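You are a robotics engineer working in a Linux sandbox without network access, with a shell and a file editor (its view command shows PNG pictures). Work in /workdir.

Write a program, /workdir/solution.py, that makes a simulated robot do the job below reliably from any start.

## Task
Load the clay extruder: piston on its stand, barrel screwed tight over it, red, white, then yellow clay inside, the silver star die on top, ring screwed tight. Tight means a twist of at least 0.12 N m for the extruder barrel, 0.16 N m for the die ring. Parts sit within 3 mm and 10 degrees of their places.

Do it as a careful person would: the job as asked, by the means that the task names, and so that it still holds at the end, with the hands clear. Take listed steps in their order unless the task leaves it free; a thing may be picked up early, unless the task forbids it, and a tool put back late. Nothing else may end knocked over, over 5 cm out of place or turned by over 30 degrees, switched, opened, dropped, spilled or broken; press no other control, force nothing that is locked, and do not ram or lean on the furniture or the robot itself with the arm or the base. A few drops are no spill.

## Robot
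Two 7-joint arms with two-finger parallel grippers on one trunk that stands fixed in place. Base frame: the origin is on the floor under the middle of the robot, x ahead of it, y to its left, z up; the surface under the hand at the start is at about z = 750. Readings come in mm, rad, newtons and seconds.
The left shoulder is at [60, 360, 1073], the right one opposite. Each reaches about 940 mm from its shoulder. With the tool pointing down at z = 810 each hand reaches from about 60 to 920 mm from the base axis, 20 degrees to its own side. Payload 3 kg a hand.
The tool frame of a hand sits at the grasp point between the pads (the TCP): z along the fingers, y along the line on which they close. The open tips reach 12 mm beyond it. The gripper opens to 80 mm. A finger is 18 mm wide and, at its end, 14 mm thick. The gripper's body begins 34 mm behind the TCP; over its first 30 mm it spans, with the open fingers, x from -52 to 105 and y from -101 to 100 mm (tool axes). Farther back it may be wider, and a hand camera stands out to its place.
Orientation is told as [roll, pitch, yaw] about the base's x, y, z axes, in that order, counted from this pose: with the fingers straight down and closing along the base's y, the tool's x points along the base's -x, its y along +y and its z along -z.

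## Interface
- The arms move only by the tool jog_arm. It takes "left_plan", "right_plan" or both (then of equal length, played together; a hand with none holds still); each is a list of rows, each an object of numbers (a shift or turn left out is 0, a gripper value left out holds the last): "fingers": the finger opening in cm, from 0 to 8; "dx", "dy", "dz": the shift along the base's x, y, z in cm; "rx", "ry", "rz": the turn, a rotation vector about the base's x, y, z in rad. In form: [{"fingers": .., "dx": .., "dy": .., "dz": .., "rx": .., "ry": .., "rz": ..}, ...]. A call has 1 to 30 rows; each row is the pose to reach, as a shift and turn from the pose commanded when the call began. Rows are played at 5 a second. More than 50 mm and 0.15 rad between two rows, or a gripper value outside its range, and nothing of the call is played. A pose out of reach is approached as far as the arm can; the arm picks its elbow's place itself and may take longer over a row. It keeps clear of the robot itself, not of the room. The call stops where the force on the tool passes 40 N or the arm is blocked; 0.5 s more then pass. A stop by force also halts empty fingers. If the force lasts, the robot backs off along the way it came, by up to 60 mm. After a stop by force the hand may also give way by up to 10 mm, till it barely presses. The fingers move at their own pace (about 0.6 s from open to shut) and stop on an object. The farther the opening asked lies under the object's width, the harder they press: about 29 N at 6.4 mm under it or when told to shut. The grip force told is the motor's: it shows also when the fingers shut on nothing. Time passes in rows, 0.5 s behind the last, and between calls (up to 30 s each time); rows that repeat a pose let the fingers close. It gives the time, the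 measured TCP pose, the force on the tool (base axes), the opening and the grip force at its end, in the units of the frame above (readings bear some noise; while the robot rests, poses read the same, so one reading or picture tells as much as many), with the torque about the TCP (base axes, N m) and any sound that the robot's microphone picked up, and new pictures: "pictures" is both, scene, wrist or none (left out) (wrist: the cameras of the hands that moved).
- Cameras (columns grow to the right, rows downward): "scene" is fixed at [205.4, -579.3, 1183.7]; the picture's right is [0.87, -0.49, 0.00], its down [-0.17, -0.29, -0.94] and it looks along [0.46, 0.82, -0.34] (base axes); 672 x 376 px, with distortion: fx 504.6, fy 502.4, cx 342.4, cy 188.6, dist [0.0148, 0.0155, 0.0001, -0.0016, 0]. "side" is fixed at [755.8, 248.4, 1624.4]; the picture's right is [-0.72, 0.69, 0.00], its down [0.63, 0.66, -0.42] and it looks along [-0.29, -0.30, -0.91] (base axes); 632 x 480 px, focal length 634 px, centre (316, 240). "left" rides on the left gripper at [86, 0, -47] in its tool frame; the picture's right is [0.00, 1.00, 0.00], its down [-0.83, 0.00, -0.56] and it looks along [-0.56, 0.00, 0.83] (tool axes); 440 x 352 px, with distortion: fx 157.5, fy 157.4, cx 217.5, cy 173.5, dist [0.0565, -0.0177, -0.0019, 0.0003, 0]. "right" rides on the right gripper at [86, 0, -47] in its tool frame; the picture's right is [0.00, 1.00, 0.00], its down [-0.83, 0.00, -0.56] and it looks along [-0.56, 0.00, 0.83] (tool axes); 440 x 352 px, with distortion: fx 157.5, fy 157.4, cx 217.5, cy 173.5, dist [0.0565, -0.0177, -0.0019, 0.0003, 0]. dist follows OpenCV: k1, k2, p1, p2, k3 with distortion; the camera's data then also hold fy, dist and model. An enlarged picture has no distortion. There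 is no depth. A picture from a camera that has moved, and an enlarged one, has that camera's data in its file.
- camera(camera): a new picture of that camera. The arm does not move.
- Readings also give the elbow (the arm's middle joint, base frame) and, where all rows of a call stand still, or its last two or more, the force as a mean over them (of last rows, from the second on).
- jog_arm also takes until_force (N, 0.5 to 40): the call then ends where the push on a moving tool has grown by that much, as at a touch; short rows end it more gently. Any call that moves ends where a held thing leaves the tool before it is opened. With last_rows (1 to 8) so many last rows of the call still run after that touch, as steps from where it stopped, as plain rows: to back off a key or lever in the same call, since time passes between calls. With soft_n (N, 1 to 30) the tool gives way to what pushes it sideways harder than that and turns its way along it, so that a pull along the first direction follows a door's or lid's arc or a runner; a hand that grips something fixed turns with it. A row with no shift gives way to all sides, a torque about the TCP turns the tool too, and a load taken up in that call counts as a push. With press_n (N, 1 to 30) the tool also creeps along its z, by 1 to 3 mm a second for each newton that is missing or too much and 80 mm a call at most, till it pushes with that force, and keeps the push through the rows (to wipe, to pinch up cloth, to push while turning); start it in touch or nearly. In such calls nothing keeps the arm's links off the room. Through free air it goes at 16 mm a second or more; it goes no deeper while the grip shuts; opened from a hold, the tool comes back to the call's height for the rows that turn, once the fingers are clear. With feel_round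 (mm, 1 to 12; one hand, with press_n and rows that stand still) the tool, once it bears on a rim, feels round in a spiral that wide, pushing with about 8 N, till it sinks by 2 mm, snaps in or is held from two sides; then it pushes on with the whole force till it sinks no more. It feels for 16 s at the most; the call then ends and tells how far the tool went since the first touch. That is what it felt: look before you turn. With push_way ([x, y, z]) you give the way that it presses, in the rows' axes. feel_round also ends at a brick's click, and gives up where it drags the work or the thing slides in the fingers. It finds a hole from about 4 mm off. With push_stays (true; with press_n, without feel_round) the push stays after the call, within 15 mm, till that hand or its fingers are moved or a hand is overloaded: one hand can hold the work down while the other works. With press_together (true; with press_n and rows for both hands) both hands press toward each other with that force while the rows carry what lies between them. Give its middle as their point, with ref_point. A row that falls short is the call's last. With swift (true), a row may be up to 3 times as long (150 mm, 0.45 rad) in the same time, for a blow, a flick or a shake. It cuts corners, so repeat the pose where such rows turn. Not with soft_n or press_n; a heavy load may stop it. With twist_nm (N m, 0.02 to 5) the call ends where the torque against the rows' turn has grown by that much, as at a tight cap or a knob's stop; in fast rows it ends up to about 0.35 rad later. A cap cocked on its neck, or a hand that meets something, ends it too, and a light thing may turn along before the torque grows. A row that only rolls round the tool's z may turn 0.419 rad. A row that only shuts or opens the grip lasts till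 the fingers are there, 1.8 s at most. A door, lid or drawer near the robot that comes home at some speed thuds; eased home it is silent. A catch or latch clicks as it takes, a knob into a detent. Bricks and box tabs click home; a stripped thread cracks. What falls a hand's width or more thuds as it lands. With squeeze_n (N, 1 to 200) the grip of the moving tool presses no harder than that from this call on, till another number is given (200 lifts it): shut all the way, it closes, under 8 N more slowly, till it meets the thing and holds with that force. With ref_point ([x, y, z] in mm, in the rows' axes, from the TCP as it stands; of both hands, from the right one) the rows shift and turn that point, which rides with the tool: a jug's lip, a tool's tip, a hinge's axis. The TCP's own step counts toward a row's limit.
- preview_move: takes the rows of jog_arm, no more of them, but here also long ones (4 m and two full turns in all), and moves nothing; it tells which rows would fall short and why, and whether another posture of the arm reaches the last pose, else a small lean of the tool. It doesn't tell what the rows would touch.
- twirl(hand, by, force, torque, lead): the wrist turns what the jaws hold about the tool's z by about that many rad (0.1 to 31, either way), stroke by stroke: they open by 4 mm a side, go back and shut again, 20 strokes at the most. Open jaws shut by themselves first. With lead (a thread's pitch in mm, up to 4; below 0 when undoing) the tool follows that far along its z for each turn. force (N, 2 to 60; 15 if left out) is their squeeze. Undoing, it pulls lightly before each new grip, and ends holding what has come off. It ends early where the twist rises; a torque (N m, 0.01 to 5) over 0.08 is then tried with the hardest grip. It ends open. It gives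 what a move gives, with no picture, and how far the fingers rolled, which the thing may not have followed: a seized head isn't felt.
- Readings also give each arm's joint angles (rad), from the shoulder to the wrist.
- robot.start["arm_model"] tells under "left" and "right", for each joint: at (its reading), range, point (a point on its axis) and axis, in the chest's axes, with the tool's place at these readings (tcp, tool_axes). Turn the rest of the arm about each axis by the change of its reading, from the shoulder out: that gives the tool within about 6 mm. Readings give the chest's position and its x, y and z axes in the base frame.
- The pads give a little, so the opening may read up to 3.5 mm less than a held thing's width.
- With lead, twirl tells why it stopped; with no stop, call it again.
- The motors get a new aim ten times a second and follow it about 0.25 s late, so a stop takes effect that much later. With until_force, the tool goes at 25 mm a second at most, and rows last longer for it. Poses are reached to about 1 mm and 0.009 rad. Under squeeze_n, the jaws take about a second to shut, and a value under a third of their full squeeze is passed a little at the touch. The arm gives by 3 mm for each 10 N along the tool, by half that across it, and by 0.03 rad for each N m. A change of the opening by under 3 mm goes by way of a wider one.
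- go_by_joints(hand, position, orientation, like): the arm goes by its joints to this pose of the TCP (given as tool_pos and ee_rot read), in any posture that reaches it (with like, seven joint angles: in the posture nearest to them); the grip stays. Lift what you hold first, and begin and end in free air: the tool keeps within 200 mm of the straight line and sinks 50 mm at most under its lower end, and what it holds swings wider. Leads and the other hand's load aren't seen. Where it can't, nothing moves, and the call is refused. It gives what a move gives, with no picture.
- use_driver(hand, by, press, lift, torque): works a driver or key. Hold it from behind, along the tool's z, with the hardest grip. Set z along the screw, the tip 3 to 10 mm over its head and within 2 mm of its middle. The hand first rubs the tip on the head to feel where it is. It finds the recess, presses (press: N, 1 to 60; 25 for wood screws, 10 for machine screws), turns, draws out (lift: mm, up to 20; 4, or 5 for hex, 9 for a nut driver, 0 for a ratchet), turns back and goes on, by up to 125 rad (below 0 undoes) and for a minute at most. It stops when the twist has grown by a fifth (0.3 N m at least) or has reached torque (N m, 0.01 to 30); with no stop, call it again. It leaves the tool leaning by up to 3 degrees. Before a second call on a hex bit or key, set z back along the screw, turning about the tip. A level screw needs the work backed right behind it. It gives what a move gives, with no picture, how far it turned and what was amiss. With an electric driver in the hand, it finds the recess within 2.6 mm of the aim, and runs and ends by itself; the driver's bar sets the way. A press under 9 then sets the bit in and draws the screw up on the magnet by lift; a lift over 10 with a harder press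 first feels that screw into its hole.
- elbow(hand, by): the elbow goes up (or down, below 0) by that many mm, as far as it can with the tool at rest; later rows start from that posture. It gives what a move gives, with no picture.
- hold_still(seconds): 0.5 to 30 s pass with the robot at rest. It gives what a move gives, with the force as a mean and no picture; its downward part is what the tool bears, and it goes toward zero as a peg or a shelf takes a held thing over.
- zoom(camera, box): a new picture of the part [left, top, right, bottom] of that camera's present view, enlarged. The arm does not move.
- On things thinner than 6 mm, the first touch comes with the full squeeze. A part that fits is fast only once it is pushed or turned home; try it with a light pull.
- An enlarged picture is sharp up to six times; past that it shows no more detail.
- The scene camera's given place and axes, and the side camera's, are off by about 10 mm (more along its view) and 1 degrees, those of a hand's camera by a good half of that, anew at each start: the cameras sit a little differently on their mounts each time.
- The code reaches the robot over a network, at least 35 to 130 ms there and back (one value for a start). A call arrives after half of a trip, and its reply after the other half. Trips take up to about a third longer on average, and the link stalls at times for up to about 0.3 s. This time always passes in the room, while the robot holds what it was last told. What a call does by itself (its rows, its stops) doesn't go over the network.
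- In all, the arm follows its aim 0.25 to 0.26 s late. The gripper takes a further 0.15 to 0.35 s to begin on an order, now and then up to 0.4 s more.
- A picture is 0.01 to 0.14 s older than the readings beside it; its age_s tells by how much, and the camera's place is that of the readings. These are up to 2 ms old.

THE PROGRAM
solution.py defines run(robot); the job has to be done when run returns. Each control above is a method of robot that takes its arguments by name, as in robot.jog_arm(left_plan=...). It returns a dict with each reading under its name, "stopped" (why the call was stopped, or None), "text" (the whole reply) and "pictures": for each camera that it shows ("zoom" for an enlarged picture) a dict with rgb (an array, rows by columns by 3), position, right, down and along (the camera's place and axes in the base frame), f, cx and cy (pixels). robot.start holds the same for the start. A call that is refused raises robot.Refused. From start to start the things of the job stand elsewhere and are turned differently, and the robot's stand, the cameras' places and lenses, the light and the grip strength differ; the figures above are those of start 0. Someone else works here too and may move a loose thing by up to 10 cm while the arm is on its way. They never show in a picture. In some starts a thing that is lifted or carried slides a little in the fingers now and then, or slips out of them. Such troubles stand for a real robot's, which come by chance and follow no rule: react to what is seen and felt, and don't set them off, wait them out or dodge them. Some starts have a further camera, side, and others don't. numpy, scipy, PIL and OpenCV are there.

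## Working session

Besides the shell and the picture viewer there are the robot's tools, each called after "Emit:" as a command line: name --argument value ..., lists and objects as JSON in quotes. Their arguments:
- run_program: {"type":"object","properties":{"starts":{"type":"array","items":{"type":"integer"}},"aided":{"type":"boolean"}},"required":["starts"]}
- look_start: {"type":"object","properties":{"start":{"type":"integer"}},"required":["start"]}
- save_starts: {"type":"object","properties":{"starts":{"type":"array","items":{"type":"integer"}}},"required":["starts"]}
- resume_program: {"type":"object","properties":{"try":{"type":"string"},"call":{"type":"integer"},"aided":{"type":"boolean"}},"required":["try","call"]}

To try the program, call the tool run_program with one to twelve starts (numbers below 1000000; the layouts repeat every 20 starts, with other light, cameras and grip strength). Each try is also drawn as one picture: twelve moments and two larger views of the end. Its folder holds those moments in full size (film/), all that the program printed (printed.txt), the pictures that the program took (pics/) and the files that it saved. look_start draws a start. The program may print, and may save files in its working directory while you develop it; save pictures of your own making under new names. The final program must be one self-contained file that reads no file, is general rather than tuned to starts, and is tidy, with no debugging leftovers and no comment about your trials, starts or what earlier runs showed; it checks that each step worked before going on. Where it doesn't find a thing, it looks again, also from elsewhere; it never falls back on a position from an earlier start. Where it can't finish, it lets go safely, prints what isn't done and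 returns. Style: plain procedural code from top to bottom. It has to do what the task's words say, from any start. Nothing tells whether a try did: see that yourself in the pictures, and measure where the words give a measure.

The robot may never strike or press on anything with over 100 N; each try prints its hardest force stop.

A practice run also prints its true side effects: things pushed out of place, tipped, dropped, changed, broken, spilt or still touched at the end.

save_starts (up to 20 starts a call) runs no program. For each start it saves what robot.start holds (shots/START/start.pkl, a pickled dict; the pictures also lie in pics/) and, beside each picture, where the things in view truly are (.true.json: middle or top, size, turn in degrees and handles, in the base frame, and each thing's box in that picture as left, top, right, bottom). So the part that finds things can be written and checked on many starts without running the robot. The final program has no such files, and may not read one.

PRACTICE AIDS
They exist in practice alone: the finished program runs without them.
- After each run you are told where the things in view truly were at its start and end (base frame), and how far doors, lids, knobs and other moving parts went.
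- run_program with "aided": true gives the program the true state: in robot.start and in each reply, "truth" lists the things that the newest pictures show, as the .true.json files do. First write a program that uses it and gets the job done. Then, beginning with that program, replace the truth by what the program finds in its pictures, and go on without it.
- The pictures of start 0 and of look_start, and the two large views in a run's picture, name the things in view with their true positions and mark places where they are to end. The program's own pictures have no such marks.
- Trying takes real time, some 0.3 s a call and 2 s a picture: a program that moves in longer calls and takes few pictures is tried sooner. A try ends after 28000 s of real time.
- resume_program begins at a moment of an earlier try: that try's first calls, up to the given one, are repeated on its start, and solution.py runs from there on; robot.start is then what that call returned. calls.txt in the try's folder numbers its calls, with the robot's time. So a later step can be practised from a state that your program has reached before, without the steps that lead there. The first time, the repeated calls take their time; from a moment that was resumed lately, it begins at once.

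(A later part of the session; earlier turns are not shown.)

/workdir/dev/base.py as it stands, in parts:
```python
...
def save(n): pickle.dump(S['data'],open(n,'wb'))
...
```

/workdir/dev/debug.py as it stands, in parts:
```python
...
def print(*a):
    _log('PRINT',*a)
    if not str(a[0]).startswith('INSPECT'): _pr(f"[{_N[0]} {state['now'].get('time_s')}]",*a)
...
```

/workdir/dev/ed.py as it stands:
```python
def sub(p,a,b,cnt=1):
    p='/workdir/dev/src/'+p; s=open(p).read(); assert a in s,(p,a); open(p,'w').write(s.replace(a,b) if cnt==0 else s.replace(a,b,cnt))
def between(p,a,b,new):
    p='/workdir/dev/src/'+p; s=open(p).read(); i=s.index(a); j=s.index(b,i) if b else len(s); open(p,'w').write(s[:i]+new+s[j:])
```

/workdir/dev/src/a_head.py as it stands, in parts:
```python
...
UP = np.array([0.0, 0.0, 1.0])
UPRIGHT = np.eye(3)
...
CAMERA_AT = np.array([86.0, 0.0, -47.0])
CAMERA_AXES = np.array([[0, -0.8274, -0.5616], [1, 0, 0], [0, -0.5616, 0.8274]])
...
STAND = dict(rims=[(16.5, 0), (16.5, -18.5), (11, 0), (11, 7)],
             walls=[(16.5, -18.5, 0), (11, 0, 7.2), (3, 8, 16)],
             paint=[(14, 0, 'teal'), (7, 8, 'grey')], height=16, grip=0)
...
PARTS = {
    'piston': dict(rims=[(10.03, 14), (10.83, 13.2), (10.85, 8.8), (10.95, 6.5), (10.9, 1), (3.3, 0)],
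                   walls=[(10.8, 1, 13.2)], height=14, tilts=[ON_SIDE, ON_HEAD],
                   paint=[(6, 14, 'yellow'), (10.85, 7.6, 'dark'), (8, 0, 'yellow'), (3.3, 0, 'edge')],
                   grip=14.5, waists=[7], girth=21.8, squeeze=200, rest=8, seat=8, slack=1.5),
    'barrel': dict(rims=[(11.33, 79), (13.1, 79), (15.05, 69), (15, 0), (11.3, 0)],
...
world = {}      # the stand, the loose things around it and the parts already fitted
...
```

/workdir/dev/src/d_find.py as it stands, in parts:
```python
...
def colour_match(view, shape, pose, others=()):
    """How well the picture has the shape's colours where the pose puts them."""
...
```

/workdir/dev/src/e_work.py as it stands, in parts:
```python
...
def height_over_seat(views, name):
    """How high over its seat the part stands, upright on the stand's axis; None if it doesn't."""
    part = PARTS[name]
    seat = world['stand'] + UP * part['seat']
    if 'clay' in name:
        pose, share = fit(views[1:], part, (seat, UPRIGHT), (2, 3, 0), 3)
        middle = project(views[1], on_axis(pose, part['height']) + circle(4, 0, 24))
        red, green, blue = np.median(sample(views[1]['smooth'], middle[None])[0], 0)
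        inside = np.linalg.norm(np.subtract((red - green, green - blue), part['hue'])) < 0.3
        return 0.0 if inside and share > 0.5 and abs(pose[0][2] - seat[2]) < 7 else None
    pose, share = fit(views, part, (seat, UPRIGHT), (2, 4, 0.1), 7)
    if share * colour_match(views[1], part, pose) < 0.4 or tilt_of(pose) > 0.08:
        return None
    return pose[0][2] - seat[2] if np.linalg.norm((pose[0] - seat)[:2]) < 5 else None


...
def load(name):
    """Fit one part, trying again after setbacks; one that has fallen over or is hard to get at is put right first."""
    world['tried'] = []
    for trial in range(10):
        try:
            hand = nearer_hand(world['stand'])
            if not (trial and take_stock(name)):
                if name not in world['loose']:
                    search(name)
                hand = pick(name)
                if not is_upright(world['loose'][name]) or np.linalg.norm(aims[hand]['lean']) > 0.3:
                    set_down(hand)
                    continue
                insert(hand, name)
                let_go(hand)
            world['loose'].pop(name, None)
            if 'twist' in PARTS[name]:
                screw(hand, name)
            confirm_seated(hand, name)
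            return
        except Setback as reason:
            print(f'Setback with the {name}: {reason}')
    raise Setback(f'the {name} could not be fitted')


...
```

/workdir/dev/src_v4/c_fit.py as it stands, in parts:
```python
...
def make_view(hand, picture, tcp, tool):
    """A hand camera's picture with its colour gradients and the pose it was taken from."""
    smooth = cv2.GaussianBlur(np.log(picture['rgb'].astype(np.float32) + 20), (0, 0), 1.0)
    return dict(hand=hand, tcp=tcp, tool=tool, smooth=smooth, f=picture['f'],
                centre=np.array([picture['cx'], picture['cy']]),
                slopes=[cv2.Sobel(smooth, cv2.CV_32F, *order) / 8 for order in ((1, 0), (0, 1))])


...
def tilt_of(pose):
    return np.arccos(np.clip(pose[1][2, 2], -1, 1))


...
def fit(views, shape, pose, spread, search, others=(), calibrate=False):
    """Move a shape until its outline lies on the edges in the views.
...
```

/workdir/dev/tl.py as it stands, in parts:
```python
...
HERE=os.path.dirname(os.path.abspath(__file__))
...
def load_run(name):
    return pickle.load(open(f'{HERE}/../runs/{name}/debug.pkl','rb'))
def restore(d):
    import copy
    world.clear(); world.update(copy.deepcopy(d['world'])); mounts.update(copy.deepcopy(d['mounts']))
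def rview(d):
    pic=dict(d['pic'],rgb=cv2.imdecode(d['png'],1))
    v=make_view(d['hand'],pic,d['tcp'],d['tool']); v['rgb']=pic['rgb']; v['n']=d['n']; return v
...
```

```bash
cd /workdir; sed -n 33,260p runs/031_start102/calls.txt | awk '{printf "%s:%s:%s  ", $1,$2,substr($4,1,1)}' | fold -w 200; ls runs/031_start102/pics/*.png | sed 's/.*\///; s/_zoom.png//' | tr '\n' ' '
```

```text
33:54.7:j  34:54.7:z  35:56.4:j  36:59.5:j  37:59.6:z  38:61.8:j  39:63.3:j  40:63.4:z  41:65.8:j  42:67.2:j  43:68.3:j  44:68.4:z  45:69.8:j  46:69.9:z  47:75.7:j  48:75.8:z  49:80.1:j  50:80.1:z  51
:80.2:z  52:82.6:j  53:85.0:j  54:85.0:z  55:85.1:z  56:90.2:j  57:94.4:j  58:94.5:z  59:96.3:j  60:96.3:z  61:97.9:j  62:98.0:z  63:111.9:j  64:112.0:z  65:113.7:j  66:116.8:j  67:118.8:j  68:120.2:j
  69:127.4:j  70:131.8:j  71:133.6:j  72:134.9:j  73:136.5:j  74:140.3:j  75:140.4:z  76:141.8:j  77:141.8:z  78:146.1:j  79:146.2:z  80:150.4:j  81:150.5:z  82:150.6:z  83:153.0:j  84:154.8:g  85:157
.4:j  86:157.4:z  87:157.5:z  88:164.1:j  89:164.2:z  90:166.0:j  91:166.0:z  92:167.6:j  93:167.7:z  94:181.2:j  95:185.2:j  96:186.7:j  97:190.0:j  98:192.0:j  99:193.3:j  100:194.7:j  101:201.3:j  
102:201.4:z  103:203.0:j  104:203.1:z  105:207.3:j  106:207.3:z  107:211.6:j  108:211.7:z  109:211.8:z  110:214.2:j  111:216.5:j  112:216.6:z  113:216.7:z  114:222.8:j  115:222.8:z  116:224.6:j  117:2
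24.7:z  118:226.3:j  119:226.4:z  120:240.9:j  121:245.7:j  122:247.3:j  123:250.5:j  124:252.5:j  125:253.8:j  126:260.9:j  127:263.9:j  128:265.7:j  129:267.2:j  130:268.8:j  131:273.2:j  132:273.3:
z  133:274.6:j  134:274.7:z  135:279.4:j  136:279.5:z  137:283.7:j  138:283.8:z  139:283.9:z  140:286.3:j  141:288.6:j  142:288.7:z  143:288.8:z  144:295.8:j  145:295.8:z  146:297.7:j  147:297.7:z  14
8:299.3:j  149:299.4:z  150:309.4:j  151:316.3:j  152:317.9:j  153:321.1:j  154:323.1:j  155:324.8:j  156:329.6:j  157:331.8:j  158:333.0:j  159:334.6:j  160:337.7:j  161:337.8:z  162:339.2:j  163:339
.3:z  164:343.1:j  165:343.2:z  166:347.5:j  167:347.6:z  168:347.7:z  169:350.0:j  170:352.4:j  171:352.5:z  172:352.6:z  173:359.0:j  174:359.0:z  175:360.8:j  176:360.9:z  177:362.5:j  178:362.5:z 
 179:372.9:j  180:374.8:g  181:377.7:j  182:379.3:j  183:382.4:j  184:384.4:j  185:385.8:j  186:390.4:j  187:392.4:j  188:393.8:j  189:395.3:j  190:398.1:j  191:402.4:j  192:402.5:z  193:403.9:j  194:
403.9:z  195:408.6:j  196:408.7:z  197:412.9:j  198:413.0:z  199:413.1:z  200:415.5:j  201:417.8:j  202:417.9:z  203:418.0:z  204:424.3:j  205:424.3:z  206:426.1:j  207:426.2:z  208:427.8:j  209:427.9
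:z  210:434.8:j  211:436.4:j  212:439.5:j  213:441.5:j  214:442.9:j  215:448.8:j  216:450.8:j  217:452.1:j  218:453.7:j  219:460.3:j  220:461.3:j  221:465.4:j  222:465.5:z  223:466.9:j  224:467.0:z  2
25:471.0:j  226:471.1:z  227:475.3:j  228:475.4:z  229:475.5:z  230:477.9:j  231:480.2:j  232:480.3:z  233:480.4:z  234:487.1:j  235:487.2:z  236:488.9:j  237:489.0:z  238:490.6:j  239:490.7:z  240:50
0.9:j  241:504.1:j  242:505.6:j  243:508.8:j  244:508.9:z  245:511.0:j  246:512.4:j  247:512.4:z  248:516.0:j  249:516.1:z  250:516.3:z  251:517.9:j  252:518.9:j  253:522.2:j  254:524.4:j  255:524.5:z
  256:526.4:j  257:527.7:j  258:527.8:z  259:529.2:j  260:529.2:z  000_left.png 000_right.png 000_scene.png 000_side.png 001 005 007 009 012 014 017 021 023 026 028 031 033 034 038 039 042 045 049 054 056 059 061 062 066 067 071 074 076 079 093 095 098 100 101 106 107 110 112 114 125 128 130 132 133 137 138 140 142 145 161 163 165 168 169 172 173 175 177 180 194 196 198 200 201 205 206 208 210 212 228 230 232 234 235 239 240 242 244 246 261 263 265 267 268 271 272 274 276 279 284 287 289 290 296 299 301 305 307 311 313 314 320 345 347 349 351 354 356 357 363 365 368 370 373 375 376 381 383 386 388 391 393 394 399 401 403 405 408 410 411 418 421 423 426 429 432 434 435 439 464 466 
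```

```bash
cd /workdir; python3 - <<'E'
from PIL import Image, ImageDraw
import glob,os
fs=[f'runs/031_start102/pics/{n:03d}_zoom.png' for n in (71,74,76,79,110,112,114,125,140,142,145,161,175,177,180,194,208,210,212,228,242,244,246,261,274,276,279,287)]
W,H=275,220
im=Image.new('RGB',(W*4,H*7))
for i,f in enumerate(fs):
    a=Image.open(f).convert('RGB').resize((W,H)); ImageDraw.Draw(a).text((4,4),os.path.basename(f),fill=(255,255,0)); im.paste(a,((i%4)*W,(i//4)*H))
im.save('view/v102.png')
E
```

```text
(no output)
```

View /workdir/view/v102.png

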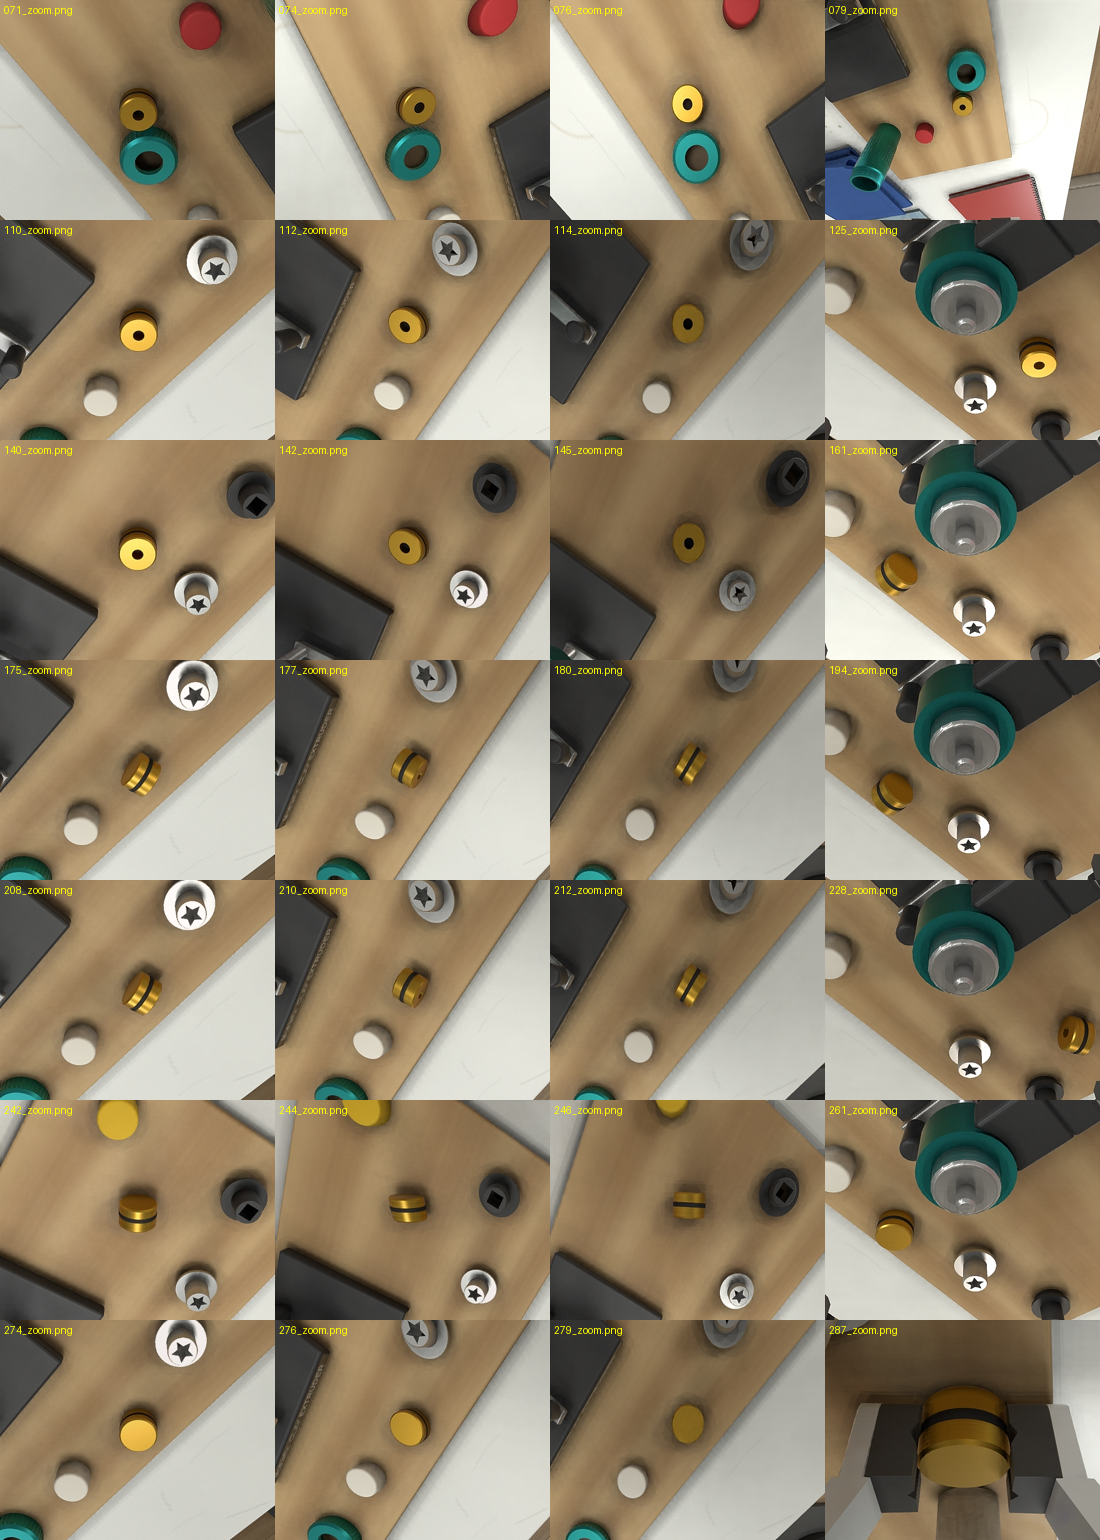

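```bash
cd /workdir/dev; cat > t23.py <<'E'
from tl import *
import json
def pv(run,n,hand):
    d=json.load(open(f'{HERE}/../runs/{run}/pics/{n:03d}_zoom.json'))
    rgb=cv2.imread(f'{HERE}/../runs/{run}/pics/{n:03d}_zoom.png')[:,:,::-1].copy()
    cam=np.column_stack([d['right'],d['down'],d['along']]); tool=cam@CAMERA_AXES.T
    u,_,vt=np.linalg.svd(tool); tool=u@vt
    tcp=np.array(d['position'])-tool@CAMERA_AT
    v=make_view(hand,dict(d,rgb=rgb),tcp,tool); v['rgb']=rgb; v['n']=n; return v
if __name__=='__main__':
    run='031_start101'
    world.update(stand=np.array([700,-30,844.]),fitted=[],loose={},held=None)
    A=[pv(run,n,'left') for n in (7,9,12,14,17)]; B=[pv(run,n,'right') for n in (21,23,26,28,31)]
    print([v['tcp'].round(0) for v in A],[v['tcp'].round(0) for v in B])
    for V,s in((A,10),(B,0)):
        pose,share=fit(V,STAND,(world['stand'],UPRIGHT),(10,s,0),14,calibrate=True); world['stand']=pose[0]; print(pose[0],share)
    for hand in ('left','right'):
      for ns in((65,67),(70,72),(74,77)):
        V=[pv(run,n,hand) for n in ns]; part=PARTS['piston']; seat=world['stand']+UP*8
        pose,share=fit(V,part,(seat,UPRIGHT),(2,4,0.1),7)
        print(hand,ns,pose[0]-seat,'share',round(share,2),'col',round(colour_match(V[1],part,pose),2),'tilt',round(tilt_of(pose),3))
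E
python3 t23.py
```

```text
[array([645.,  33., 921.]), array([695., -34., 891.]), array([730., -96., 904.]), array([646.,   7., 909.]), array([698., -35., 890.])] [array([645., -93., 919.]), array([698., -30., 892.]), array([662., -91., 906.]), array([707.,  35., 913.]), array([699., -31., 892.])]
[699.78 -31.06 844.25] 0.8837916910706377
[699.98 -30.01 844.25] 0.8944398037198765
left (65, 67) [ 0.05 -0.81 -0.06] share 0.82 col 0.58 tilt 0.014
left (70, 72) [ 0.05 -1.24  0.23] share 0.83 col 0.6 tilt 0.018
left (74, 77) [-0.4  -0.78  0.18] share 0.81 col 1.0 tilt 0.007
right (65, 67) [-5.28 -5.47 -8.84] share 0.46 col 1.0 tilt 0.072
right (70, 72) [ -6.64  -3.94 -10.64] share 0.7 col 0.57 tilt 0.023
right (74, 77) [ -7.37  -3.04 -11.16] share 0.72 col 1.0 tilt 0.015
```

```bash
cd /workdir/dev; cat > t24.py <<'E'
from tl import *
import collections
res=collections.defaultdict(list)
for run in sorted(glob.glob(HERE+'/../runs/027_*')+glob.glob(HERE+'/../runs/030_*')):
    run=os.path.basename(run)
    try: D=load_run(run)
    except Exception as e: continue
    vs=[d for d in D['views'] if 'look_at_top' in d['where']]
    for a,b in zip(vs[::2],vs[1::2]):
        restore(a); name=list(PARTS)[len(world['fitted'])]
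        if 'clay' in name: continue
        V=[rview(a),rview(b)]; part=PARTS[name]; seat=world['stand']+UP*part['seat']
        pose,share=fit(V,part,(seat,UPRIGHT),(2,4,0.1),7)
        c=[colour_match(v,part,pose) for v in V]
        kind='confirm' if 'confirm' in a['where'] else 'stock'
        res[name,kind].append((round(share*c[1],2),round(share*np.mean(c),2),round(share,2),round(c[0],2),round(c[1],2),round(pose[0][2]-seat[2],1),round(tilt_of(pose),2),run[4:],a['n']))
for k,r in res.items():
    r=sorted(r,key=lambda x:x[1],reverse=k[1]=='stock'); print(k,len(r))
    for x in r[:4]: print('    ',*[float(y) if not isinstance(y,str) else y for y in x])
    if k[1]=='confirm': print('     lowest top-only',float(min(x[0] for x in r)))
E
python3 t24.py
```

```text
('piston', 'confirm') 18
     0.42 0.58 0.73 1.0 0.58 0.0 0.01 start38 51.0
     0.51 0.65 0.79 1.0 0.65 0.1 0.02 start44 86.0
     0.48 0.66 0.84 1.0 0.57 0.2 0.01 start22 50.0
     0.46 0.67 0.89 1.0 0.51 -0.1 0.01 start31 51.0
     lowest top-only 0.42
('barrel', 'confirm') 18
     0.72 0.71 0.72 0.97 1.0 0.2 0.02 start27 93.0
     0.73 0.73 0.73 1.0 1.0 0.4 0.02 start22 89.0
     0.73 0.73 0.73 1.0 1.0 0.3 0.01 start24 92.0
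     0.78 0.78 0.78 1.0 1.0 -0.1 0.01 start31 90.0
     lowest top-only 0.72
('star die', 'confirm') 17
     0.63 0.63 0.63 1.0 1.0 0.1 0.01 start32 168.0
     0.64 0.64 0.64 1.0 1.0 0.5 0.01 start38 261.0
     0.66 0.66 0.66 1.0 1.0 0.2 0.01 start22 161.0
     0.69 0.69 0.69 1.0 1.0 0.5 0.01 start24 173.0
     lowest top-only 0.63
('ring', 'confirm') 17
     0.62 0.62 0.62 1.0 1.0 0.4 0.01 start41 373.0
     0.65 0.65 0.65 1.0 1.0 0.5 0.03 start42 275.0
     0.66 0.66 0.66 1.0 1.0 0.5 0.03 start24 214.0
     0.72 0.72 0.72 1.0 1.0 0.6 0.01 start32 209.0
     lowest top-only 0.62
('star die', 'stock') 2
     0.0 0.0 0.34 0.0 0.0 -8.6 0.1 start28 156.0
     0.0 0.0 0.45 0.0 0.0 -7.6 0.04 start41 290.0
('barrel', 'stock') 5
     0.05 0.06 0.22 0.38 0.2 -6.3 0.08 start41 81.0
     0.0 0.0 0.13 0.0 0.0 -6.2 0.03 start36 69.0
     0.0 0.0 0.13 0.0 0.0 -5.0 0.16 start36 91.0
     0.0 0.0 0.15 0.0 0.0 -5.1 0.16 start36 114.0
('ring', 'stock') 5
     0.0 0.04 0.24 0.33 0.0 -5.1 0.09 start36 322.0
     0.0 0.04 0.25 0.33 0.0 -0.1 0.05 start40 280.0
     0.0 0.04 0.23 0.33 0.0 0.6 0.12 start44 248.0
     0.0 0.04 0.23 0.33 0.0 -5.8 0.11 start44 295.0
('piston', 'stock') 5
     0.22 0.23 0.59 0.4 0.37 -9.4 0.05 start42 77.0
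     0.13 0.15 0.59 0.27 0.22 -10.4 0.03 start40 47.0
     0.0 0.12 0.59 0.41 0.01 -9.5 0.02 start42 47.0
     0.0 0.1 0.55 0.37 0.0 -9.8 0.08 start43 47.0
```

```bash
cd /workdir/dev; python3 - <<'E'
from ed import *
sub('e_work.py',"""    if share * colour_match(views[1], part, pose) < 0.4 or tilt_of(pose) > 0.08:""",
"""    if share * np.mean([colour_match(view, part, pose) for view in views]) < 0.4 or tilt_of(pose) > 0.08:""")
sub('e_work.py',"""    for trial in range(10):
        try:
            hand = nearer_hand""","""    for trial in range(16):
        try:
            hand = nearer_hand""")
E
./build.sh clean; diff ../solution.py ../runs/031_start101/solution.py; cp -r src src_v5
```

```text
1223 ../solution.py
1100c1100
<     if share * np.mean([colour_match(view, part, pose) for view in views]) < 0.4 or tilt_of(pose) > 0.08:
---
>     if share * colour_match(views[1], part, pose) < 0.4 or tilt_of(pose) > 0.08:
1151c1151
<     for trial in range(16):
---
>     for trial in range(10):
```

Emit:
run_program --starts '[110,111,112,113,114,115,116,117,118,119]' --aided false

```text
start 110: the program ran to its end; ended at 413 s after 234 calls; force stops 0; side effects: none; picture: runs/032_start110/film.png
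truly, at the start (base frame, mm): piston middle [612.0, 28.0, 766.0], turned 115.0 degrees; clay slug middle [600.0, 88.0, 767.0], turned -79.0 degrees; clay slug middle [664.0, -93.0, 767.0], turned -172.0 degrees; clay slug middle [604.0, -16.0, 767.0], turned 17.0 degrees; star die middle [700.0, -148.0, 770.0], turned -90.0 degrees; extruder barrel middle [665.0, 132.0, 798.0], turned 93.0 degrees; die ring middle [609.0, 195.0, 766.0], turned 97.0 degrees; square die middle [635.0, -148.0, 770.0], turned -90.0 degrees; extruder stand middle [705.0, 20.0, 809.0], turned -90.0 degrees; clay work board middle [670.0, 20.0, 754.0], turned -90.0 degrees; scale power key middle [781.0, -324.0, 772.0], slid to -0.0 (shut 0.0, open 2.0); notebook middle [615.0, 385.0, 756.0], turned 7.0 degrees
truly, at the end (base frame, mm): piston middle [700.0, 20.0, 859.0], turned 137.0 degrees; clay slug middle [700.0, 19.0, 874.0], turned -118.0 degrees; clay slug middle [699.0, 19.0, 890.0], turned -132.0 degrees; clay slug middle [700.0, 20.0, 906.0], turned -16.0 degrees; star die middle [700.0, 20.0, 928.0], turned -89.0 degrees; extruder barrel middle [700.0, 20.0, 884.0], turned 95.0 degrees; die ring middle [700.0, 20.0, 922.0], turned 80.0 degrees; notebook middle [615.0, 385.0, 756.0], turned 7.0 degrees; scale tare key middle [778.0, -418.0, 772.0], slid to -0.0 (shut 0.0, open 2.0); scale power key middle [781.0, -324.0, 772.0], slid to -0.0 (shut 0.0, open 2.0); square die middle [635.0, -148.0, 770.0], turned -90.0 degrees; unbaked clay toadstool middle [850.0, 400.0, 782.0], turned -70.0 degrees; digital scale middle [848.0, -373.0, 762.0], turned -92.0 degrees; baking tile middle [850.0, 400.0, 753.0], turned -87.0 degrees; catalyst bottle cap middle [900.0, -545.0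, 854.0], turned -105.0 degrees
truly, parts that move: scale power key slides from 0 (shut) to 2 (open) mm: -0 at the start, -0 to -0 on the way, -0 at the end; scale tare key slides from 0 (shut) to 2 (open) mm: -0 at the start, -0 to -0 on the way, -0 at the end; top pedestal drawer slides from 0 (shut) to 455 (open) mm: 0 at the start, 0 to 0 on the way, 0 at the end
Setback with the white clay: the white clay is not as it was seen
The extruder is loaded.

start 111: the program ran to its end; ended at 353 s after 206 calls; force stops 0; side effects: none; picture: runs/032_start111/film.png
truly, at the start (base frame, mm): piston middle [620.0, 75.0, 766.0], turned -90.0 degrees; clay slug middle [598.0, -119.0, 767.0], turned -127.0 degrees; clay slug middle [610.0, -67.0, 767.0], turned -132.0 degrees; clay slug middle [709.0, -211.0, 767.0], turned -45.0 degrees; star die middle [618.0, 6.0, 770.0], turned -166.0 degrees; extruder barrel middle [733.0, 76.0, 798.0], turned 45.0 degrees; die ring middle [625.0, 119.0, 766.0], turned -2.0 degrees; square die middle [635.0, -198.0, 770.0], turned -90.0 degrees; notebook middle [615.0, 335.0, 756.0], turned 7.0 degrees; extruder stand middle [705.0, -30.0, 809.0], turned -90.0 degrees; scale power key middle [781.0, -374.0, 772.0], slid to -0.0 (shut 0.0, open 2.0); clay work board middle [670.0, -30.0, 754.0], turned -90.0 degrees
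truly, at the end (base frame, mm): piston middle [700.0, -30.0, 859.0], turned -107.0 degrees; clay slug middle [700.0, -31.0, 874.0], turned -109.0 degrees; clay slug middle [700.0, -31.0, 890.0], turned -174.0 degrees; clay slug middle [701.0, -31.0, 906.0], turned -44.0 degrees; star die middle [699.0, -30.0, 928.0], turned -158.0 degrees; extruder barrel middle [700.0, -30.0, 884.0], turned 44.0 degrees; die ring middle [700.0, -30.0, 922.0], turned -21.0 degrees; notebook middle [615.0, 335.0, 756.0], turned 7.0 degrees; square die middle [635.0, -198.0, 770.0], turned -90.0 degrees; scale power key middle [781.0, -374.0, 772.0], slid to -0.0 (shut 0.0, open 2.0); scale tare key middle [778.0, -468.0, 772.0], slid to -0.0 (shut 0.0, open 2.0); unbaked clay toadstool middle [850.0, 350.0, 782.0], turned -70.0 degrees; digital scale middle [848.0, -423.0, 762.0], turned -92.0 degrees; baking tile middle [850.0, 350.0, 753.0], turned -87.0 degrees
truly, parts that move: scale power key slides from 0 (shut) to 2 (open) mm: -0 at the start, -0 to -0 on the way, -0 at the end; top pedestal drawer slides from 0 (shut) to 455 (open) mm: 0 at the start, 0 to 0 on the way, 0 at the end; scale tare key slides from 0 (shut) to 2 (open) mm: -0 at the start, -0 to -0 on the way, -0 at the end
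The extruder is loaded.

start 112: the program ran to its end; ended at 423 s after 245 calls; force stops 0; side effects: none; picture: runs/032_start112/film.png
truly, at the start (base frame, mm): piston middle [629.0, 89.0, 766.0], turned 6.0 degrees; clay slug middle [608.0, -34.0, 767.0], turned -65.0 degrees; clay slug middle [599.0, -103.0, 767.0], turned 167.0 degrees; clay slug middle [622.0, 53.0, 767.0], turned 175.0 degrees; star die middle [738.0, -150.0, 770.0], turned -70.0 degrees; extruder barrel middle [741.0, 83.0, 798.0], turned -170.0 degrees; die ring middle [658.0, -132.0, 766.0], turned 94.0 degrees; square die middle [635.0, -198.0, 770.0], turned -90.0 degrees; scale power key middle [781.0, -374.0, 772.0], slid to -0.0 (shut 0.0, open 2.0); notebook middle [615.0, 335.0, 756.0], turned 7.0 degrees; extruder stand middle [705.0, -30.0, 809.0], turned -90.0 degrees; clay work board middle [670.0, -30.0, 754.0], turned -90.0 degrees; scale tare key middle [778.0, -468.0, 772.0], slid to -0.0 (shut 0.0, open 2.0); digital scale middle [848.0, -423.0, 762.0], turned -92.0 degrees
truly, at the end (base frame, mm): piston middle [700.0, -30.0, 859.0], turned 3.0 degrees; clay slug middle [700.0, -30.0, 874.0], turned -56.0 degrees; clay slug middle [701.0, -30.0, 890.0], turned -153.0 degrees; clay slug middle [700.0, -30.0, 906.0], turned 154.0 degrees; star die middle [700.0, -30.0, 928.0], turned -72.0 degrees; extruder barrel middle [700.0, -30.0, 884.0], turned 154.0 degrees; die ring middle [700.0, -30.0, 922.0], turned 88.0 degrees; notebook middle [615.0, 335.0, 756.0], turned 7.0 degrees; square die middle [635.0, -198.0, 770.0], turned -90.0 degrees; scale tare key middle [778.0, -468.0, 772.0], slid to -0.0 (shut 0.0, open 2.0); unbaked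 clay toadstool middle [850.0, 350.0, 782.0], turned -70.0 degrees; digital scale middle [848.0, -423.0, 762.0], turned -92.0 degrees; baking tile middle [850.0, 350.0, 753.0], turned -87.0 degrees
truly, parts that move: scale power key slides from 0 (shut) to 2 (open) mm: -0 at the start, -0 to -0 on the way, -0 at the end; scale tare key slides from 0 (shut) to 2 (open) mm: -0 at the start, -0 to -0 on the way, -0 at the end; top pedestal drawer slides from 0 (shut) to 455 (open) mm: 0 at the start, 0 to 0 on the way, 0 at the end
Setback with the barrel: stopped in row 7 (left hand): the held thing left the tool; the commanded pose is now the measured one
The extruder is loaded.

start 113: the program ran to its end; ended at 331 s after 212 calls; force stops 0; side effects: none; picture: runs/032_start113/film.png
truly, at the start (base frame, mm): piston middle [716.0, 44.0, 766.0], turned -139.0 degrees; clay slug middle [746.0, -196.0, 767.0], turned 115.0 degrees; clay slug middle [670.0, -198.0, 767.0], turned 134.0 degrees; clay slug middle [614.0, 67.0, 767.0], turned 20.0 degrees; star die middle [620.0, -184.0, 770.0], turned 60.0 degrees; extruder barrel middle [597.0, -117.0, 798.0], turned -57.0 degrees; die ring middle [611.0, -17.0, 766.0], turned 104.0 degrees; square die middle [635.0, -248.0, 770.0], turned -90.0 degrees; notebook middle [615.0, 285.0, 756.0], turned 7.0 degrees; scale power key middle [781.0, -424.0, 772.0], slid to -0.0 (shut 0.0, open 2.0); scale tare key middle [778.0, -518.0, 772.0], slid to -0.0 (shut 0.0, open 2.0); extruder stand middle [705.0, -80.0, 809.0], turned -90.0 degrees; clay work board middle [670.0, -80.0, 754.0], turned -90.0 degrees; digital scale middle [848.0, -473.0, 762.0], turned -92.0 degrees; unbaked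 clay toadstool middle [850.0, 300.0, 782.0], turned -70.0 degrees; microfibre cloth middle [865.0, 118.0, 761.0], its own corners [[789.0, 201.0, 753.0], [785.0, 191.0, 759.0], [773.0, 186.0, 762.0], [795.0, 202.0, 770.0]], 27% lying open
truly, at the end (base frame, mm): piston middle [701.0, -79.0, 859.0], turned -140.0 degrees; clay slug middle [700.0, -79.0, 874.0], turned 112.0 degrees; clay slug middle [701.0, -79.0, 890.0], turned 137.0 degrees; clay slug middle [701.0, -78.0, 906.0], turned 20.0 degrees; star die middle [701.0, -79.0, 928.0], turned 64.0 degrees; extruder barrel middle [700.0, -79.0, 884.0], turned -74.0 degrees; die ring middle [700.0, -79.0, 922.0], turned 108.0 degrees; notebook middle [615.0, 285.0, 756.0], turned 7.0 degrees; square die middle [635.0, -248.0, 770.0], turned -90.0 degrees; scale power key middle [781.0, -424.0, 772.0], slid to -0.0 (shut 0.0, open 2.0); scale tare key middle [778.0, -518.0, 772.0], slid to -0.0 (shut 0.0, open 2.0); unbaked clay toadstool middle [850.0, 300.0, 782.0], turned -70.0 degrees; digital scale middle [848.0, -473.0, 762.0], turned -92.0 degrees; baking tile middle [850.0, 300.0, 753.0], turned -87.0 degrees; extruder stand middle [705.0, -79.0, 809.0], turned -89.0 degrees
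truly, parts that move: scale power key slides from 0 (shut) to 2 (open) mm: -0 at the start, -0 to -0 on the way, -0 at the end; scale tare key slides from 0 (shut) to 2 (open) mm: -0 at the start, -0 to -0 on the way, -0 at the end; top pedestal drawer slides from 0 (shut) to 455 (open) mm: 0 at the start, 0 to 0 on the way, 0 at the end; dial turns from 0 (shut) to 355 (open) degrees: 0 at the start, 0 to 0 on the way, 0 at the end; middle pedestal drawer slides from 0 (shut) to 455 (open) mm: 0 at the start, 0 to 0 on the way, 0 at the end
The extruder is loaded.

start 114: the program ran to its end; ended at 340 s after 206 calls; force stops 0; side effects: none; picture: runs/032_start114/film.png
truly, at the start (base frame, mm): piston middle [740.0, 208.0, 766.0], turned -93.0 degrees; clay slug middle [675.0, 136.0, 767.0], turned 4.0 degrees; clay slug middle [741.0, -153.0, 767.0], turned -158.0 degrees; clay slug middle [636.0, -92.0, 767.0], turned -153.0 degrees; star die middle [679.0, -161.0, 770.0], turned 158.0 degrees; extruder barrel middle [600.0, 181.0, 798.0], turned 121.0 degrees; die ring middle [598.0, -27.0, 766.0], turned 99.0 degrees; square die middle [635.0, -148.0, 770.0], turned -90.0 degrees; scale power key middle [781.0, -324.0, 772.0], slid to -0.0 (shut 0.0, open 2.0); scale tare key middle [778.0, -418.0, 772.0], slid to -0.0 (shut 0.0, open 2.0); extruder stand middle [705.0, 20.0, 809.0], turned -90.0 degrees; digital scale middle [848.0, -373.0, 762.0], turned -92.0 degrees; notebook middle [615.0, 385.0, 756.0], turned 7.0 degrees; clay work board middle [670.0, 20.0, 754.0], turned -90.0 degrees; catalyst bottle cap middle [900.0, -545.0, 854.0], turned -105.0 degrees
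truly, at the end (base frame, mm): piston middle [702.0, 20.0, 859.0], turned -94.0 degrees; clay slug middle [701.0, 20.0, 874.0], turned 5.0 degrees; clay slug middle [701.0, 20.0, 890.0], turned -150.0 degrees; clay slug middle [702.0, 20.0, 906.0], turned -145.0 degrees; star die middle [702.0, 20.0, 928.0], turned 157.0 degrees; extruder barrel middle [702.0, 19.0, 884.0], turned 120.0 degrees; die ring middle [702.0, 19.0, 922.0], turned 52.0 degrees; notebook middle [615.0, 385.0, 756.0], turned 7.0 degrees; scale tare key middle [778.0, -418.0, 772.0], slid to -0.0 (shut 0.0, open 2.0); scale power key middle [781.0, -324.0, 772.0], slid to -0.0 (shut 0.0, open 2.0); square die middle [636.0, -148.0, 770.0], turned -90.0 degrees; unbaked clay toadstool middle [850.0, 400.0, 782.0], turned -70.0 degrees; digital scale middle [848.0, -373.0, 762.0], turned -92.0 degrees; baking tile middle [850.0, 400.0, 753.0], turned -87.0 degrees
truly, parts that move: scale power key slides from 0 (shut) to 2 (open) mm: -0 at the start, -0 to -0 on the way, -0 at the end; scale tare key slides from 0 (shut) to 2 (open) mm: -0 at the start, -0 to -0 on the way, -0 at the end; top pedestal drawer slides from 0 (shut) to 455 (open) mm: 0 at the start, 0 to 0 on the way, 0 at the end
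The extruder is loaded.

start 115: the program ran to its end; ended at 367 s after 213 calls; force stops 0; side effects: none; picture: runs/032_start115/film.png
truly, at the start (base frame, mm): piston middle [630.0, 52.0, 766.0], turned -103.0 degrees; clay slug middle [660.0, 171.0, 767.0], turned -8.0 degrees; clay slug middle [594.0, -12.0, 767.0], turned -28.0 degrees; clay slug middle [749.0, 108.0, 767.0], turned 94.0 degrees; star die middle [720.0, -130.0, 770.0], turned -161.0 degrees; extruder barrel middle [609.0, 155.0, 798.0], turned 122.0 degrees; die ring middle [726.0, 183.0, 766.0], turned 27.0 degrees; square die middle [635.0, -148.0, 770.0], turned -90.0 degrees; notebook middle [615.0, 385.0, 756.0], turned 7.0 degrees; scale power key middle [781.0, -324.0, 772.0], slid to -0.0 (shut 0.0, open 2.0); extruder stand middle [705.0, 20.0, 809.0], turned -90.0 degrees; clay work board middle [670.0, 20.0, 754.0], turned -90.0 degrees
truly, at the end (base frame, mm): piston middle [700.0, 19.0, 859.0], turned 151.0 degrees; clay slug middle [700.0, 19.0, 874.0], turned -10.0 degrees; clay slug middle [700.0, 19.0, 890.0], turned -54.0 degrees; clay slug middle [700.0, 20.0, 906.0], turned 93.0 degrees; star die middle [700.0, 19.0, 928.0], turned -158.0 degrees; extruder barrel middle [700.0, 19.0, 884.0], turned 125.0 degrees; die ring middle [700.0, 19.0, 922.0], turned 12.0 degrees; notebook middle [615.0, 385.0, 756.0], turned 7.0 degrees; scale tare key middle [778.0, -418.0, 772.0], slid to -0.0 (shut 0.0, open 2.0); scale power key middle [781.0, -324.0, 772.0], slid to -0.0 (shut 0.0, open 2.0); square die middle [635.0, -149.0, 770.0], turned -90.0 degrees; unbaked clay toadstool middle [850.0, 400.0, 782.0], turned -70.0 degrees; digital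 scale middle [848.0, -373.0, 762.0], turned -92.0 degrees; baking tile middle [850.0, 400.0, 753.0], turned -87.0 degrees; catalyst bottle cap middle [900.0, -545.0, 854.0], turned -105.0 degrees
truly, parts that move: scale power key slides from 0 (shut) to 2 (open) mm: -0 at the start, -0 to -0 on the way, -0 at the end; scale tare key slides from 0 (shut) to 2 (open) mm: -0 at the start, -0 to -0 on the way, -0 at the end; top pedestal drawer slides from 0 (shut) to 455 (open) mm: 0 at the start, 0 to 0 on the way, 0 at the end; dial turns from 0 (shut) to 355 (open) degrees: 0 at the start, 0 to 0 on the way, 0 at the end
The extruder is loaded.

start 116: the program ran to its end; ended at 221 s after 172 calls; force stops 0; side effects: none; picture: runs/032_start116/film.png
truly, at the start (base frame, mm): piston middle [716.0, 109.0, 766.0], turned 155.0 degrees; clay slug middle [657.0, -108.0, 767.0], turned -166.0 degrees; clay slug middle [734.0, -82.0, 767.0], turned 145.0 degrees; clay slug middle [630.0, 77.0, 767.0], turned 77.0 degrees; star die middle [700.0, -148.0, 770.0], turned -90.0 degrees; extruder barrel middle [732.0, 168.0, 798.0], turned -31.0 degrees; die ring middle [612.0, 202.0, 766.0], turned -126.0 degrees; square die middle [635.0, -148.0, 770.0], turned -90.0 degrees; scale power key middle [781.0, -324.0, 772.0], slid to -0.0 (shut 0.0, open 2.0); extruder stand middle [705.0, 20.0, 809.0], turned -90.0 degrees; clay work board middle [670.0, 20.0, 754.0], turned -90.0 degrees; notebook middle [615.0, 385.0, 756.0], turned 7.0 degrees; scale tare key middle [778.0, -418.0, 772.0], slid to -0.0 (shut 0.0, open 2.0); digital scale middle [848.0, -373.0, 762.0], turned -92.0 degrees
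truly, at the end (base frame, mm): piston middle [716.0, 109.0, 766.0], turned 155.0 degrees; clay slug middle [657.0, -108.0, 767.0], turned -166.0 degrees; clay slug middle [734.0, -82.0, 767.0], turned 145.0 degrees; clay slug middle [630.0, 77.0, 767.0], turned 77.0 degrees; star die middle [700.0, -148.0, 770.0], turned -90.0 degrees; extruder barrel middle [732.0, 168.0, 798.0], turned -31.0 degrees; die ring middle [612.0, 202.0, 766.0], turned -126.0 degrees; notebook middle [615.0, 385.0, 756.0], turned 7.0 degrees; scale tare key middle [778.0, -418.0, 772.0], slid to -0.0 (shut 0.0, open 2.0); scale power key middle [781.0, -324.0, 772.0], slid to -0.0 (shut 0.0, open 2.0); square die middle [635.0, -148.0, 770.0], turned -90.0 degrees; unbaked clay toadstool middle [850.0, 400.0, 782.0], turned -70.0 degrees; digital scale middle [848.0, -373.0, 762.0], turned -92.0 degrees; baking tile middle [850.0, 400.0, 753.0], turned -87.0 degrees; catalyst bottle cap middle [900.0, -545.0, 854.0], turned -105.0 degrees
truly, parts that move: scale power key slides from 0 (shut) to 2 (open) mm: -0 at the start, -0 to -0 on the way, -0 at the end; scale tare key slides from 0 (shut) to 2 (open) mm: -0 at the start, -0 to -0 on the way, -0 at the end
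Setback while looking round: the views of the stand do not agree
Setback while looking round: the views of the stand do not agree
Setback while looking round: the views of the stand do not agree
Not done: piston, barrel, red clay, white clay, yellow clay, star die, ring (the stand and the parts could not all be found).

start 117: the program ran to its end; ended at 421 s after 242 calls; force stops 0; side effects: none; picture: runs/032_start117/film.png
truly, at the start (base frame, mm): piston middle [749.0, -154.0, 766.0], turned 164.0 degrees; clay slug middle [741.0, -71.0, 767.0], turned -166.0 degrees; clay slug middle [629.0, 141.0, 767.0], turned 61.0 degrees; clay slug middle [619.0, 26.0, 767.0], turned 157.0 degrees; star die middle [697.0, -168.0, 770.0], turned -96.0 degrees; extruder barrel middle [710.0, 125.0, 798.0], turned -90.0 degrees; die ring middle [670.0, 188.0, 766.0], turned -90.0 degrees; notebook middle [615.0, 385.0, 756.0], turned 7.0 degrees; extruder stand middle [705.0, 20.0, 809.0], turned -90.0 degrees; clay work board middle [670.0, 20.0, 754.0], turned -90.0 degrees; square die middle [635.0, -148.0, 770.0], turned -90.0 degrees; scale power key middle [781.0, -324.0, 772.0], slid to -0.0 (shut 0.0, open 2.0); microfibre cloth middle [865.0, 218.0, 761.0], its own corners [[789.0, 301.0, 753.0], [785.0, 291.0, 759.0], [773.0, 286.0, 762.0], [795.0, 302.0, 770.0]], 27% lying open; unbaked clay toadstool middle [850.0, 400.0, 782.0], turned -70.0 degrees; scale tare key middle [778.0, -418.0, 772.0], slid to -0.0 (shut 0.0, open 2.0); baking tile middle [850.0, 400.0, 753.0], turned -87.0 degrees
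truly, at the end (base frame, mm): piston middle [700.0, 20.0, 859.0], turned 150.0 degrees; clay slug middle [700.0, 19.0, 874.0], turned -166.0 degrees; clay slug middle [699.0, 19.0, 890.0], turned 62.0 degrees; clay slug middle [700.0, 20.0, 906.0], turned -158.0 degrees; star die middle [699.0, 20.0, 928.0], turned -95.0 degrees; extruder barrel middle [699.0, 20.0, 884.0], turned -89.0 degrees; die ring middle [699.0, 20.0, 922.0], turned -118.0 degrees; notebook middle [615.0, 385.0, 756.0], turned 7.0 degrees; scale tare key middle [778.0, -418.0, 772.0], slid to -0.0 (shut 0.0, open 2.0); scale power key middle [781.0, -324.0, 772.0], slid to -0.0 (shut 0.0, open 2.0); square die middle [635.0, -148.0, 770.0], turned -90.0 degrees; unbaked clay toadstool middle [850.0, 400.0, 782.0], turned -70.0 degrees; digital scale middle [848.0, -373.0, 762.0], turned -92.0 degrees; baking tile middle [850.0, 400.0, 753.0], turned -87.0 degrees
truly, parts that move: scale power key slides from 0 (shut) to 2 (open) mm: -0 at the start, -0 to -0 on the way, -0 at the end; scale tare key slides from 0 (shut) to 2 (open) mm: -0 at the start, -0 to -0 on the way, -0 at the end; top pedestal drawer slides from 0 (shut) to 455 (open) mm: 0 at the start, 0 to 0 on the way, 0 at the end
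Setback with the yellow clay: the yellow clay is not as it was seen
The extruder is loaded.

start 118: the program ran to its end; ended at 384 s after 217 calls; force stops 0; side effects: none; picture: runs/032_start118/film.png
truly, at the start (base frame, mm): piston middle [656.0, -74.0, 766.0], turned 42.0 degrees; clay slug middle [743.0, -119.0, 767.0], turned -166.0 degrees; clay slug middle [602.0, -59.0, 767.0], turned 144.0 degrees; clay slug middle [632.0, 62.0, 767.0], turned -161.0 degrees; star die middle [703.0, -161.0, 770.0], turned 14.0 degrees; extruder barrel middle [701.0, 116.0, 798.0], turned 73.0 degrees; die ring middle [667.0, 203.0, 766.0], turned 171.0 degrees; square die middle [635.0, -148.0, 770.0], turned -90.0 degrees; notebook middle [615.0, 385.0, 756.0], turned 7.0 degrees; scale power key middle [781.0, -324.0, 772.0], slid to -0.0 (shut 0.0, open 2.0); extruder stand middle [705.0, 20.0, 809.0], turned -90.0 degrees; clay work board middle [670.0, 20.0, 754.0], turned -90.0 degrees; unbaked clay toadstool middle [850.0, 400.0, 782.0], turned -70.0 degrees; scale tare key middle [778.0, -418.0, 772.0], slid to -0.0 (shut 0.0, open 2.0); microfibre cloth middle [865.0, 218.0, 761.0], its own corners [[789.0, 301.0, 753.0], [785.0, 291.0, 759.0], [773.0, 286.0, 762.0], [795.0, 302.0, 770.0]], 27% lying open; baking tile middle [850.0, 400.0, 753.0], turned -87.0 degrees
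truly, at the end (base frame, mm): piston middle [700.0, 19.0, 859.0], turned 62.0 degrees; clay slug middle [700.0, 20.0, 874.0], turned -174.0 degrees; clay slug middle [700.0, 19.0, 890.0], turned -174.0 degrees; clay slug middle [700.0, 20.0, 906.0], turned 99.0 degrees; star die middle [700.0, 19.0, 928.0], turned 15.0 degrees; extruder barrel middle [700.0, 19.0, 884.0], turned 69.0 degrees; die ring middle [700.0, 19.0, 922.0], turned 155.0 degrees; notebook middle [615.0, 385.0, 756.0], turned 7.0 degrees; scale tare key middle [778.0, -418.0, 772.0], slid to -0.0 (shut 0.0, open 2.0); scale power key middle [781.0, -324.0, 772.0], slid to -0.0 (shut 0.0, open 2.0); square die middle [635.0, -148.0, 770.0], turned -90.0 degrees; unbaked clay toadstool middle [850.0, 400.0, 782.0], turned -70.0 degrees; digital scale middle [848.0, -373.0, 762.0], turned -92.0 degrees; baking tile middle [850.0, 400.0, 753.0], turned -87.0 degrees; catalyst bottle cap middle [900.0, -545.0, 854.0], turned -105.0 degrees
truly, parts that move: scale power key slides from 0 (shut) to 2 (open) mm: -0 at the start, -0 to -0 on the way, -0 at the end; scale tare key slides from 0 (shut) to 2 (open) mm: -0 at the start, -0 to -0 on the way, -0 at the end; top pedestal drawer slides from 0 (shut) to 455 (open) mm: 0 at the start, 0 to 0 on the way, 0 at the end
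The extruder is loaded.

start 119: the program ran to its end; ended at 376 s after 223 calls; force stops 0; side effects: none; picture: runs/032_start119/film.png
truly, at the start (base frame, mm): piston middle [721.0, 249.0, 766.0], turned -121.0 degrees; clay slug middle [736.0, -114.0, 767.0], turned -25.0 degrees; clay slug middle [609.0, 1.0, 767.0], turned 21.0 degrees; clay slug middle [683.0, 157.0, 767.0], turned -67.0 degrees; star die middle [622.0, 103.0, 770.0], turned 170.0 degrees; extruder barrel middle [738.0, 178.0, 798.0], turned -113.0 degrees; die ring middle [618.0, 203.0, 766.0], turned -146.0 degrees; square die middle [635.0, -98.0, 770.0], turned -90.0 degrees; notebook middle [615.0, 435.0, 756.0], turned 7.0 degrees; extruder stand middle [705.0, 70.0, 809.0], turned -90.0 degrees; clay work board middle [670.0, 70.0, 754.0], turned -90.0 degrees; scale power key middle [781.0, -274.0, 772.0], slid to -0.0 (shut 0.0, open 2.0)
truly, at the end (base frame, mm): piston middle [700.0, 69.0, 859.0], turned -127.0 degrees; clay slug middle [700.0, 70.0, 874.0], turned -25.0 degrees; clay slug middle [699.0, 69.0, 890.0], turned 8.0 degrees; clay slug middle [699.0, 70.0, 906.0], turned -83.0 degrees; star die middle [699.0, 69.0, 928.0], turned 101.0 degrees; extruder barrel middle [700.0, 69.0, 884.0], turned -114.0 degrees; die ring middle [700.0, 69.0, 922.0], turned -158.0 degrees; notebook middle [615.0, 435.0, 756.0], turned 7.0 degrees; scale tare key middle [778.0, -368.0, 772.0], slid to -0.0 (shut 0.0, open 2.0); scale power key middle [781.0, -274.0, 772.0], slid to -0.0 (shut 0.0, open 2.0); square die middle [635.0, -98.0, 770.0], turned -90.0 degrees; unbaked clay toadstool middle [850.0, 450.0, 782.0], turned -70.0 degrees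; catalyst bottle cap middle [900.0, -495.0, 854.0], turned -105.0 degrees; digital scale middle [848.0, -323.0, 762.0], turned -92.0 degrees; baking tile middle [850.0, 450.0, 753.0], turned -87.0 degrees; silicone can cap middle [910.0, -587.0, 920.0], turned -82.0 degrees
truly, parts that move: scale power key slides from 0 (shut) to 2 (open) mm: -0 at the start, -0 to -0 on the way, -0 at the end; scale tare key slides from 0 (shut) to 2 (open) mm: -0 at the start, -0 to -0 on the way, -0 at the end; top pedestal drawer slides from 0 (shut) to 455 (open) mm: 0 at the start, 0 to 0 on the way, 0 at the end
The extruder is loaded.
```

```bash
cd /workdir; ls runs/032_start116/pics/*.png | sed 's/.*\///; s/_zoom.png//' | tr '\n' ' '; python3 - <<'E'
from PIL import Image, ImageDraw
import glob,os
fs=sorted(glob.glob('runs/032_start116/pics/*_zoom.png'))[:20]
W,H=330,264
im=Image.new('RGB',(W*5,H*4))
for i,f in enumerate(fs):
    a=Image.open(f).convert('RGB').resize((W,H)); ImageDraw.Draw(a).text((4,4),os.path.basename(f),fill=(255,255,0)); im.paste(a,((i%5)*W,(i//5)*H))
im.save('view/v116.png')
E
```

```text
000_left.png 000_right.png 000_scene.png 000_side.png 001 005 007 009 012 014 017 018 021 022 024 026 028 031 033 036 038 039 042 043 045 047 049 052 054 057 059 060 063 064 066 068 069 071 074 076 079 081 084 085 088 089 091 093 095 098 100 103 105 106 109 110 112 114 116 119 121 123 126 127 129 130 133 135 136 138 140 142 145 147 149 150 153 154 156 158 160 162 165 167 169 170 173 174 176 178 180 182 185 187 189 190 193 194 196 
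```

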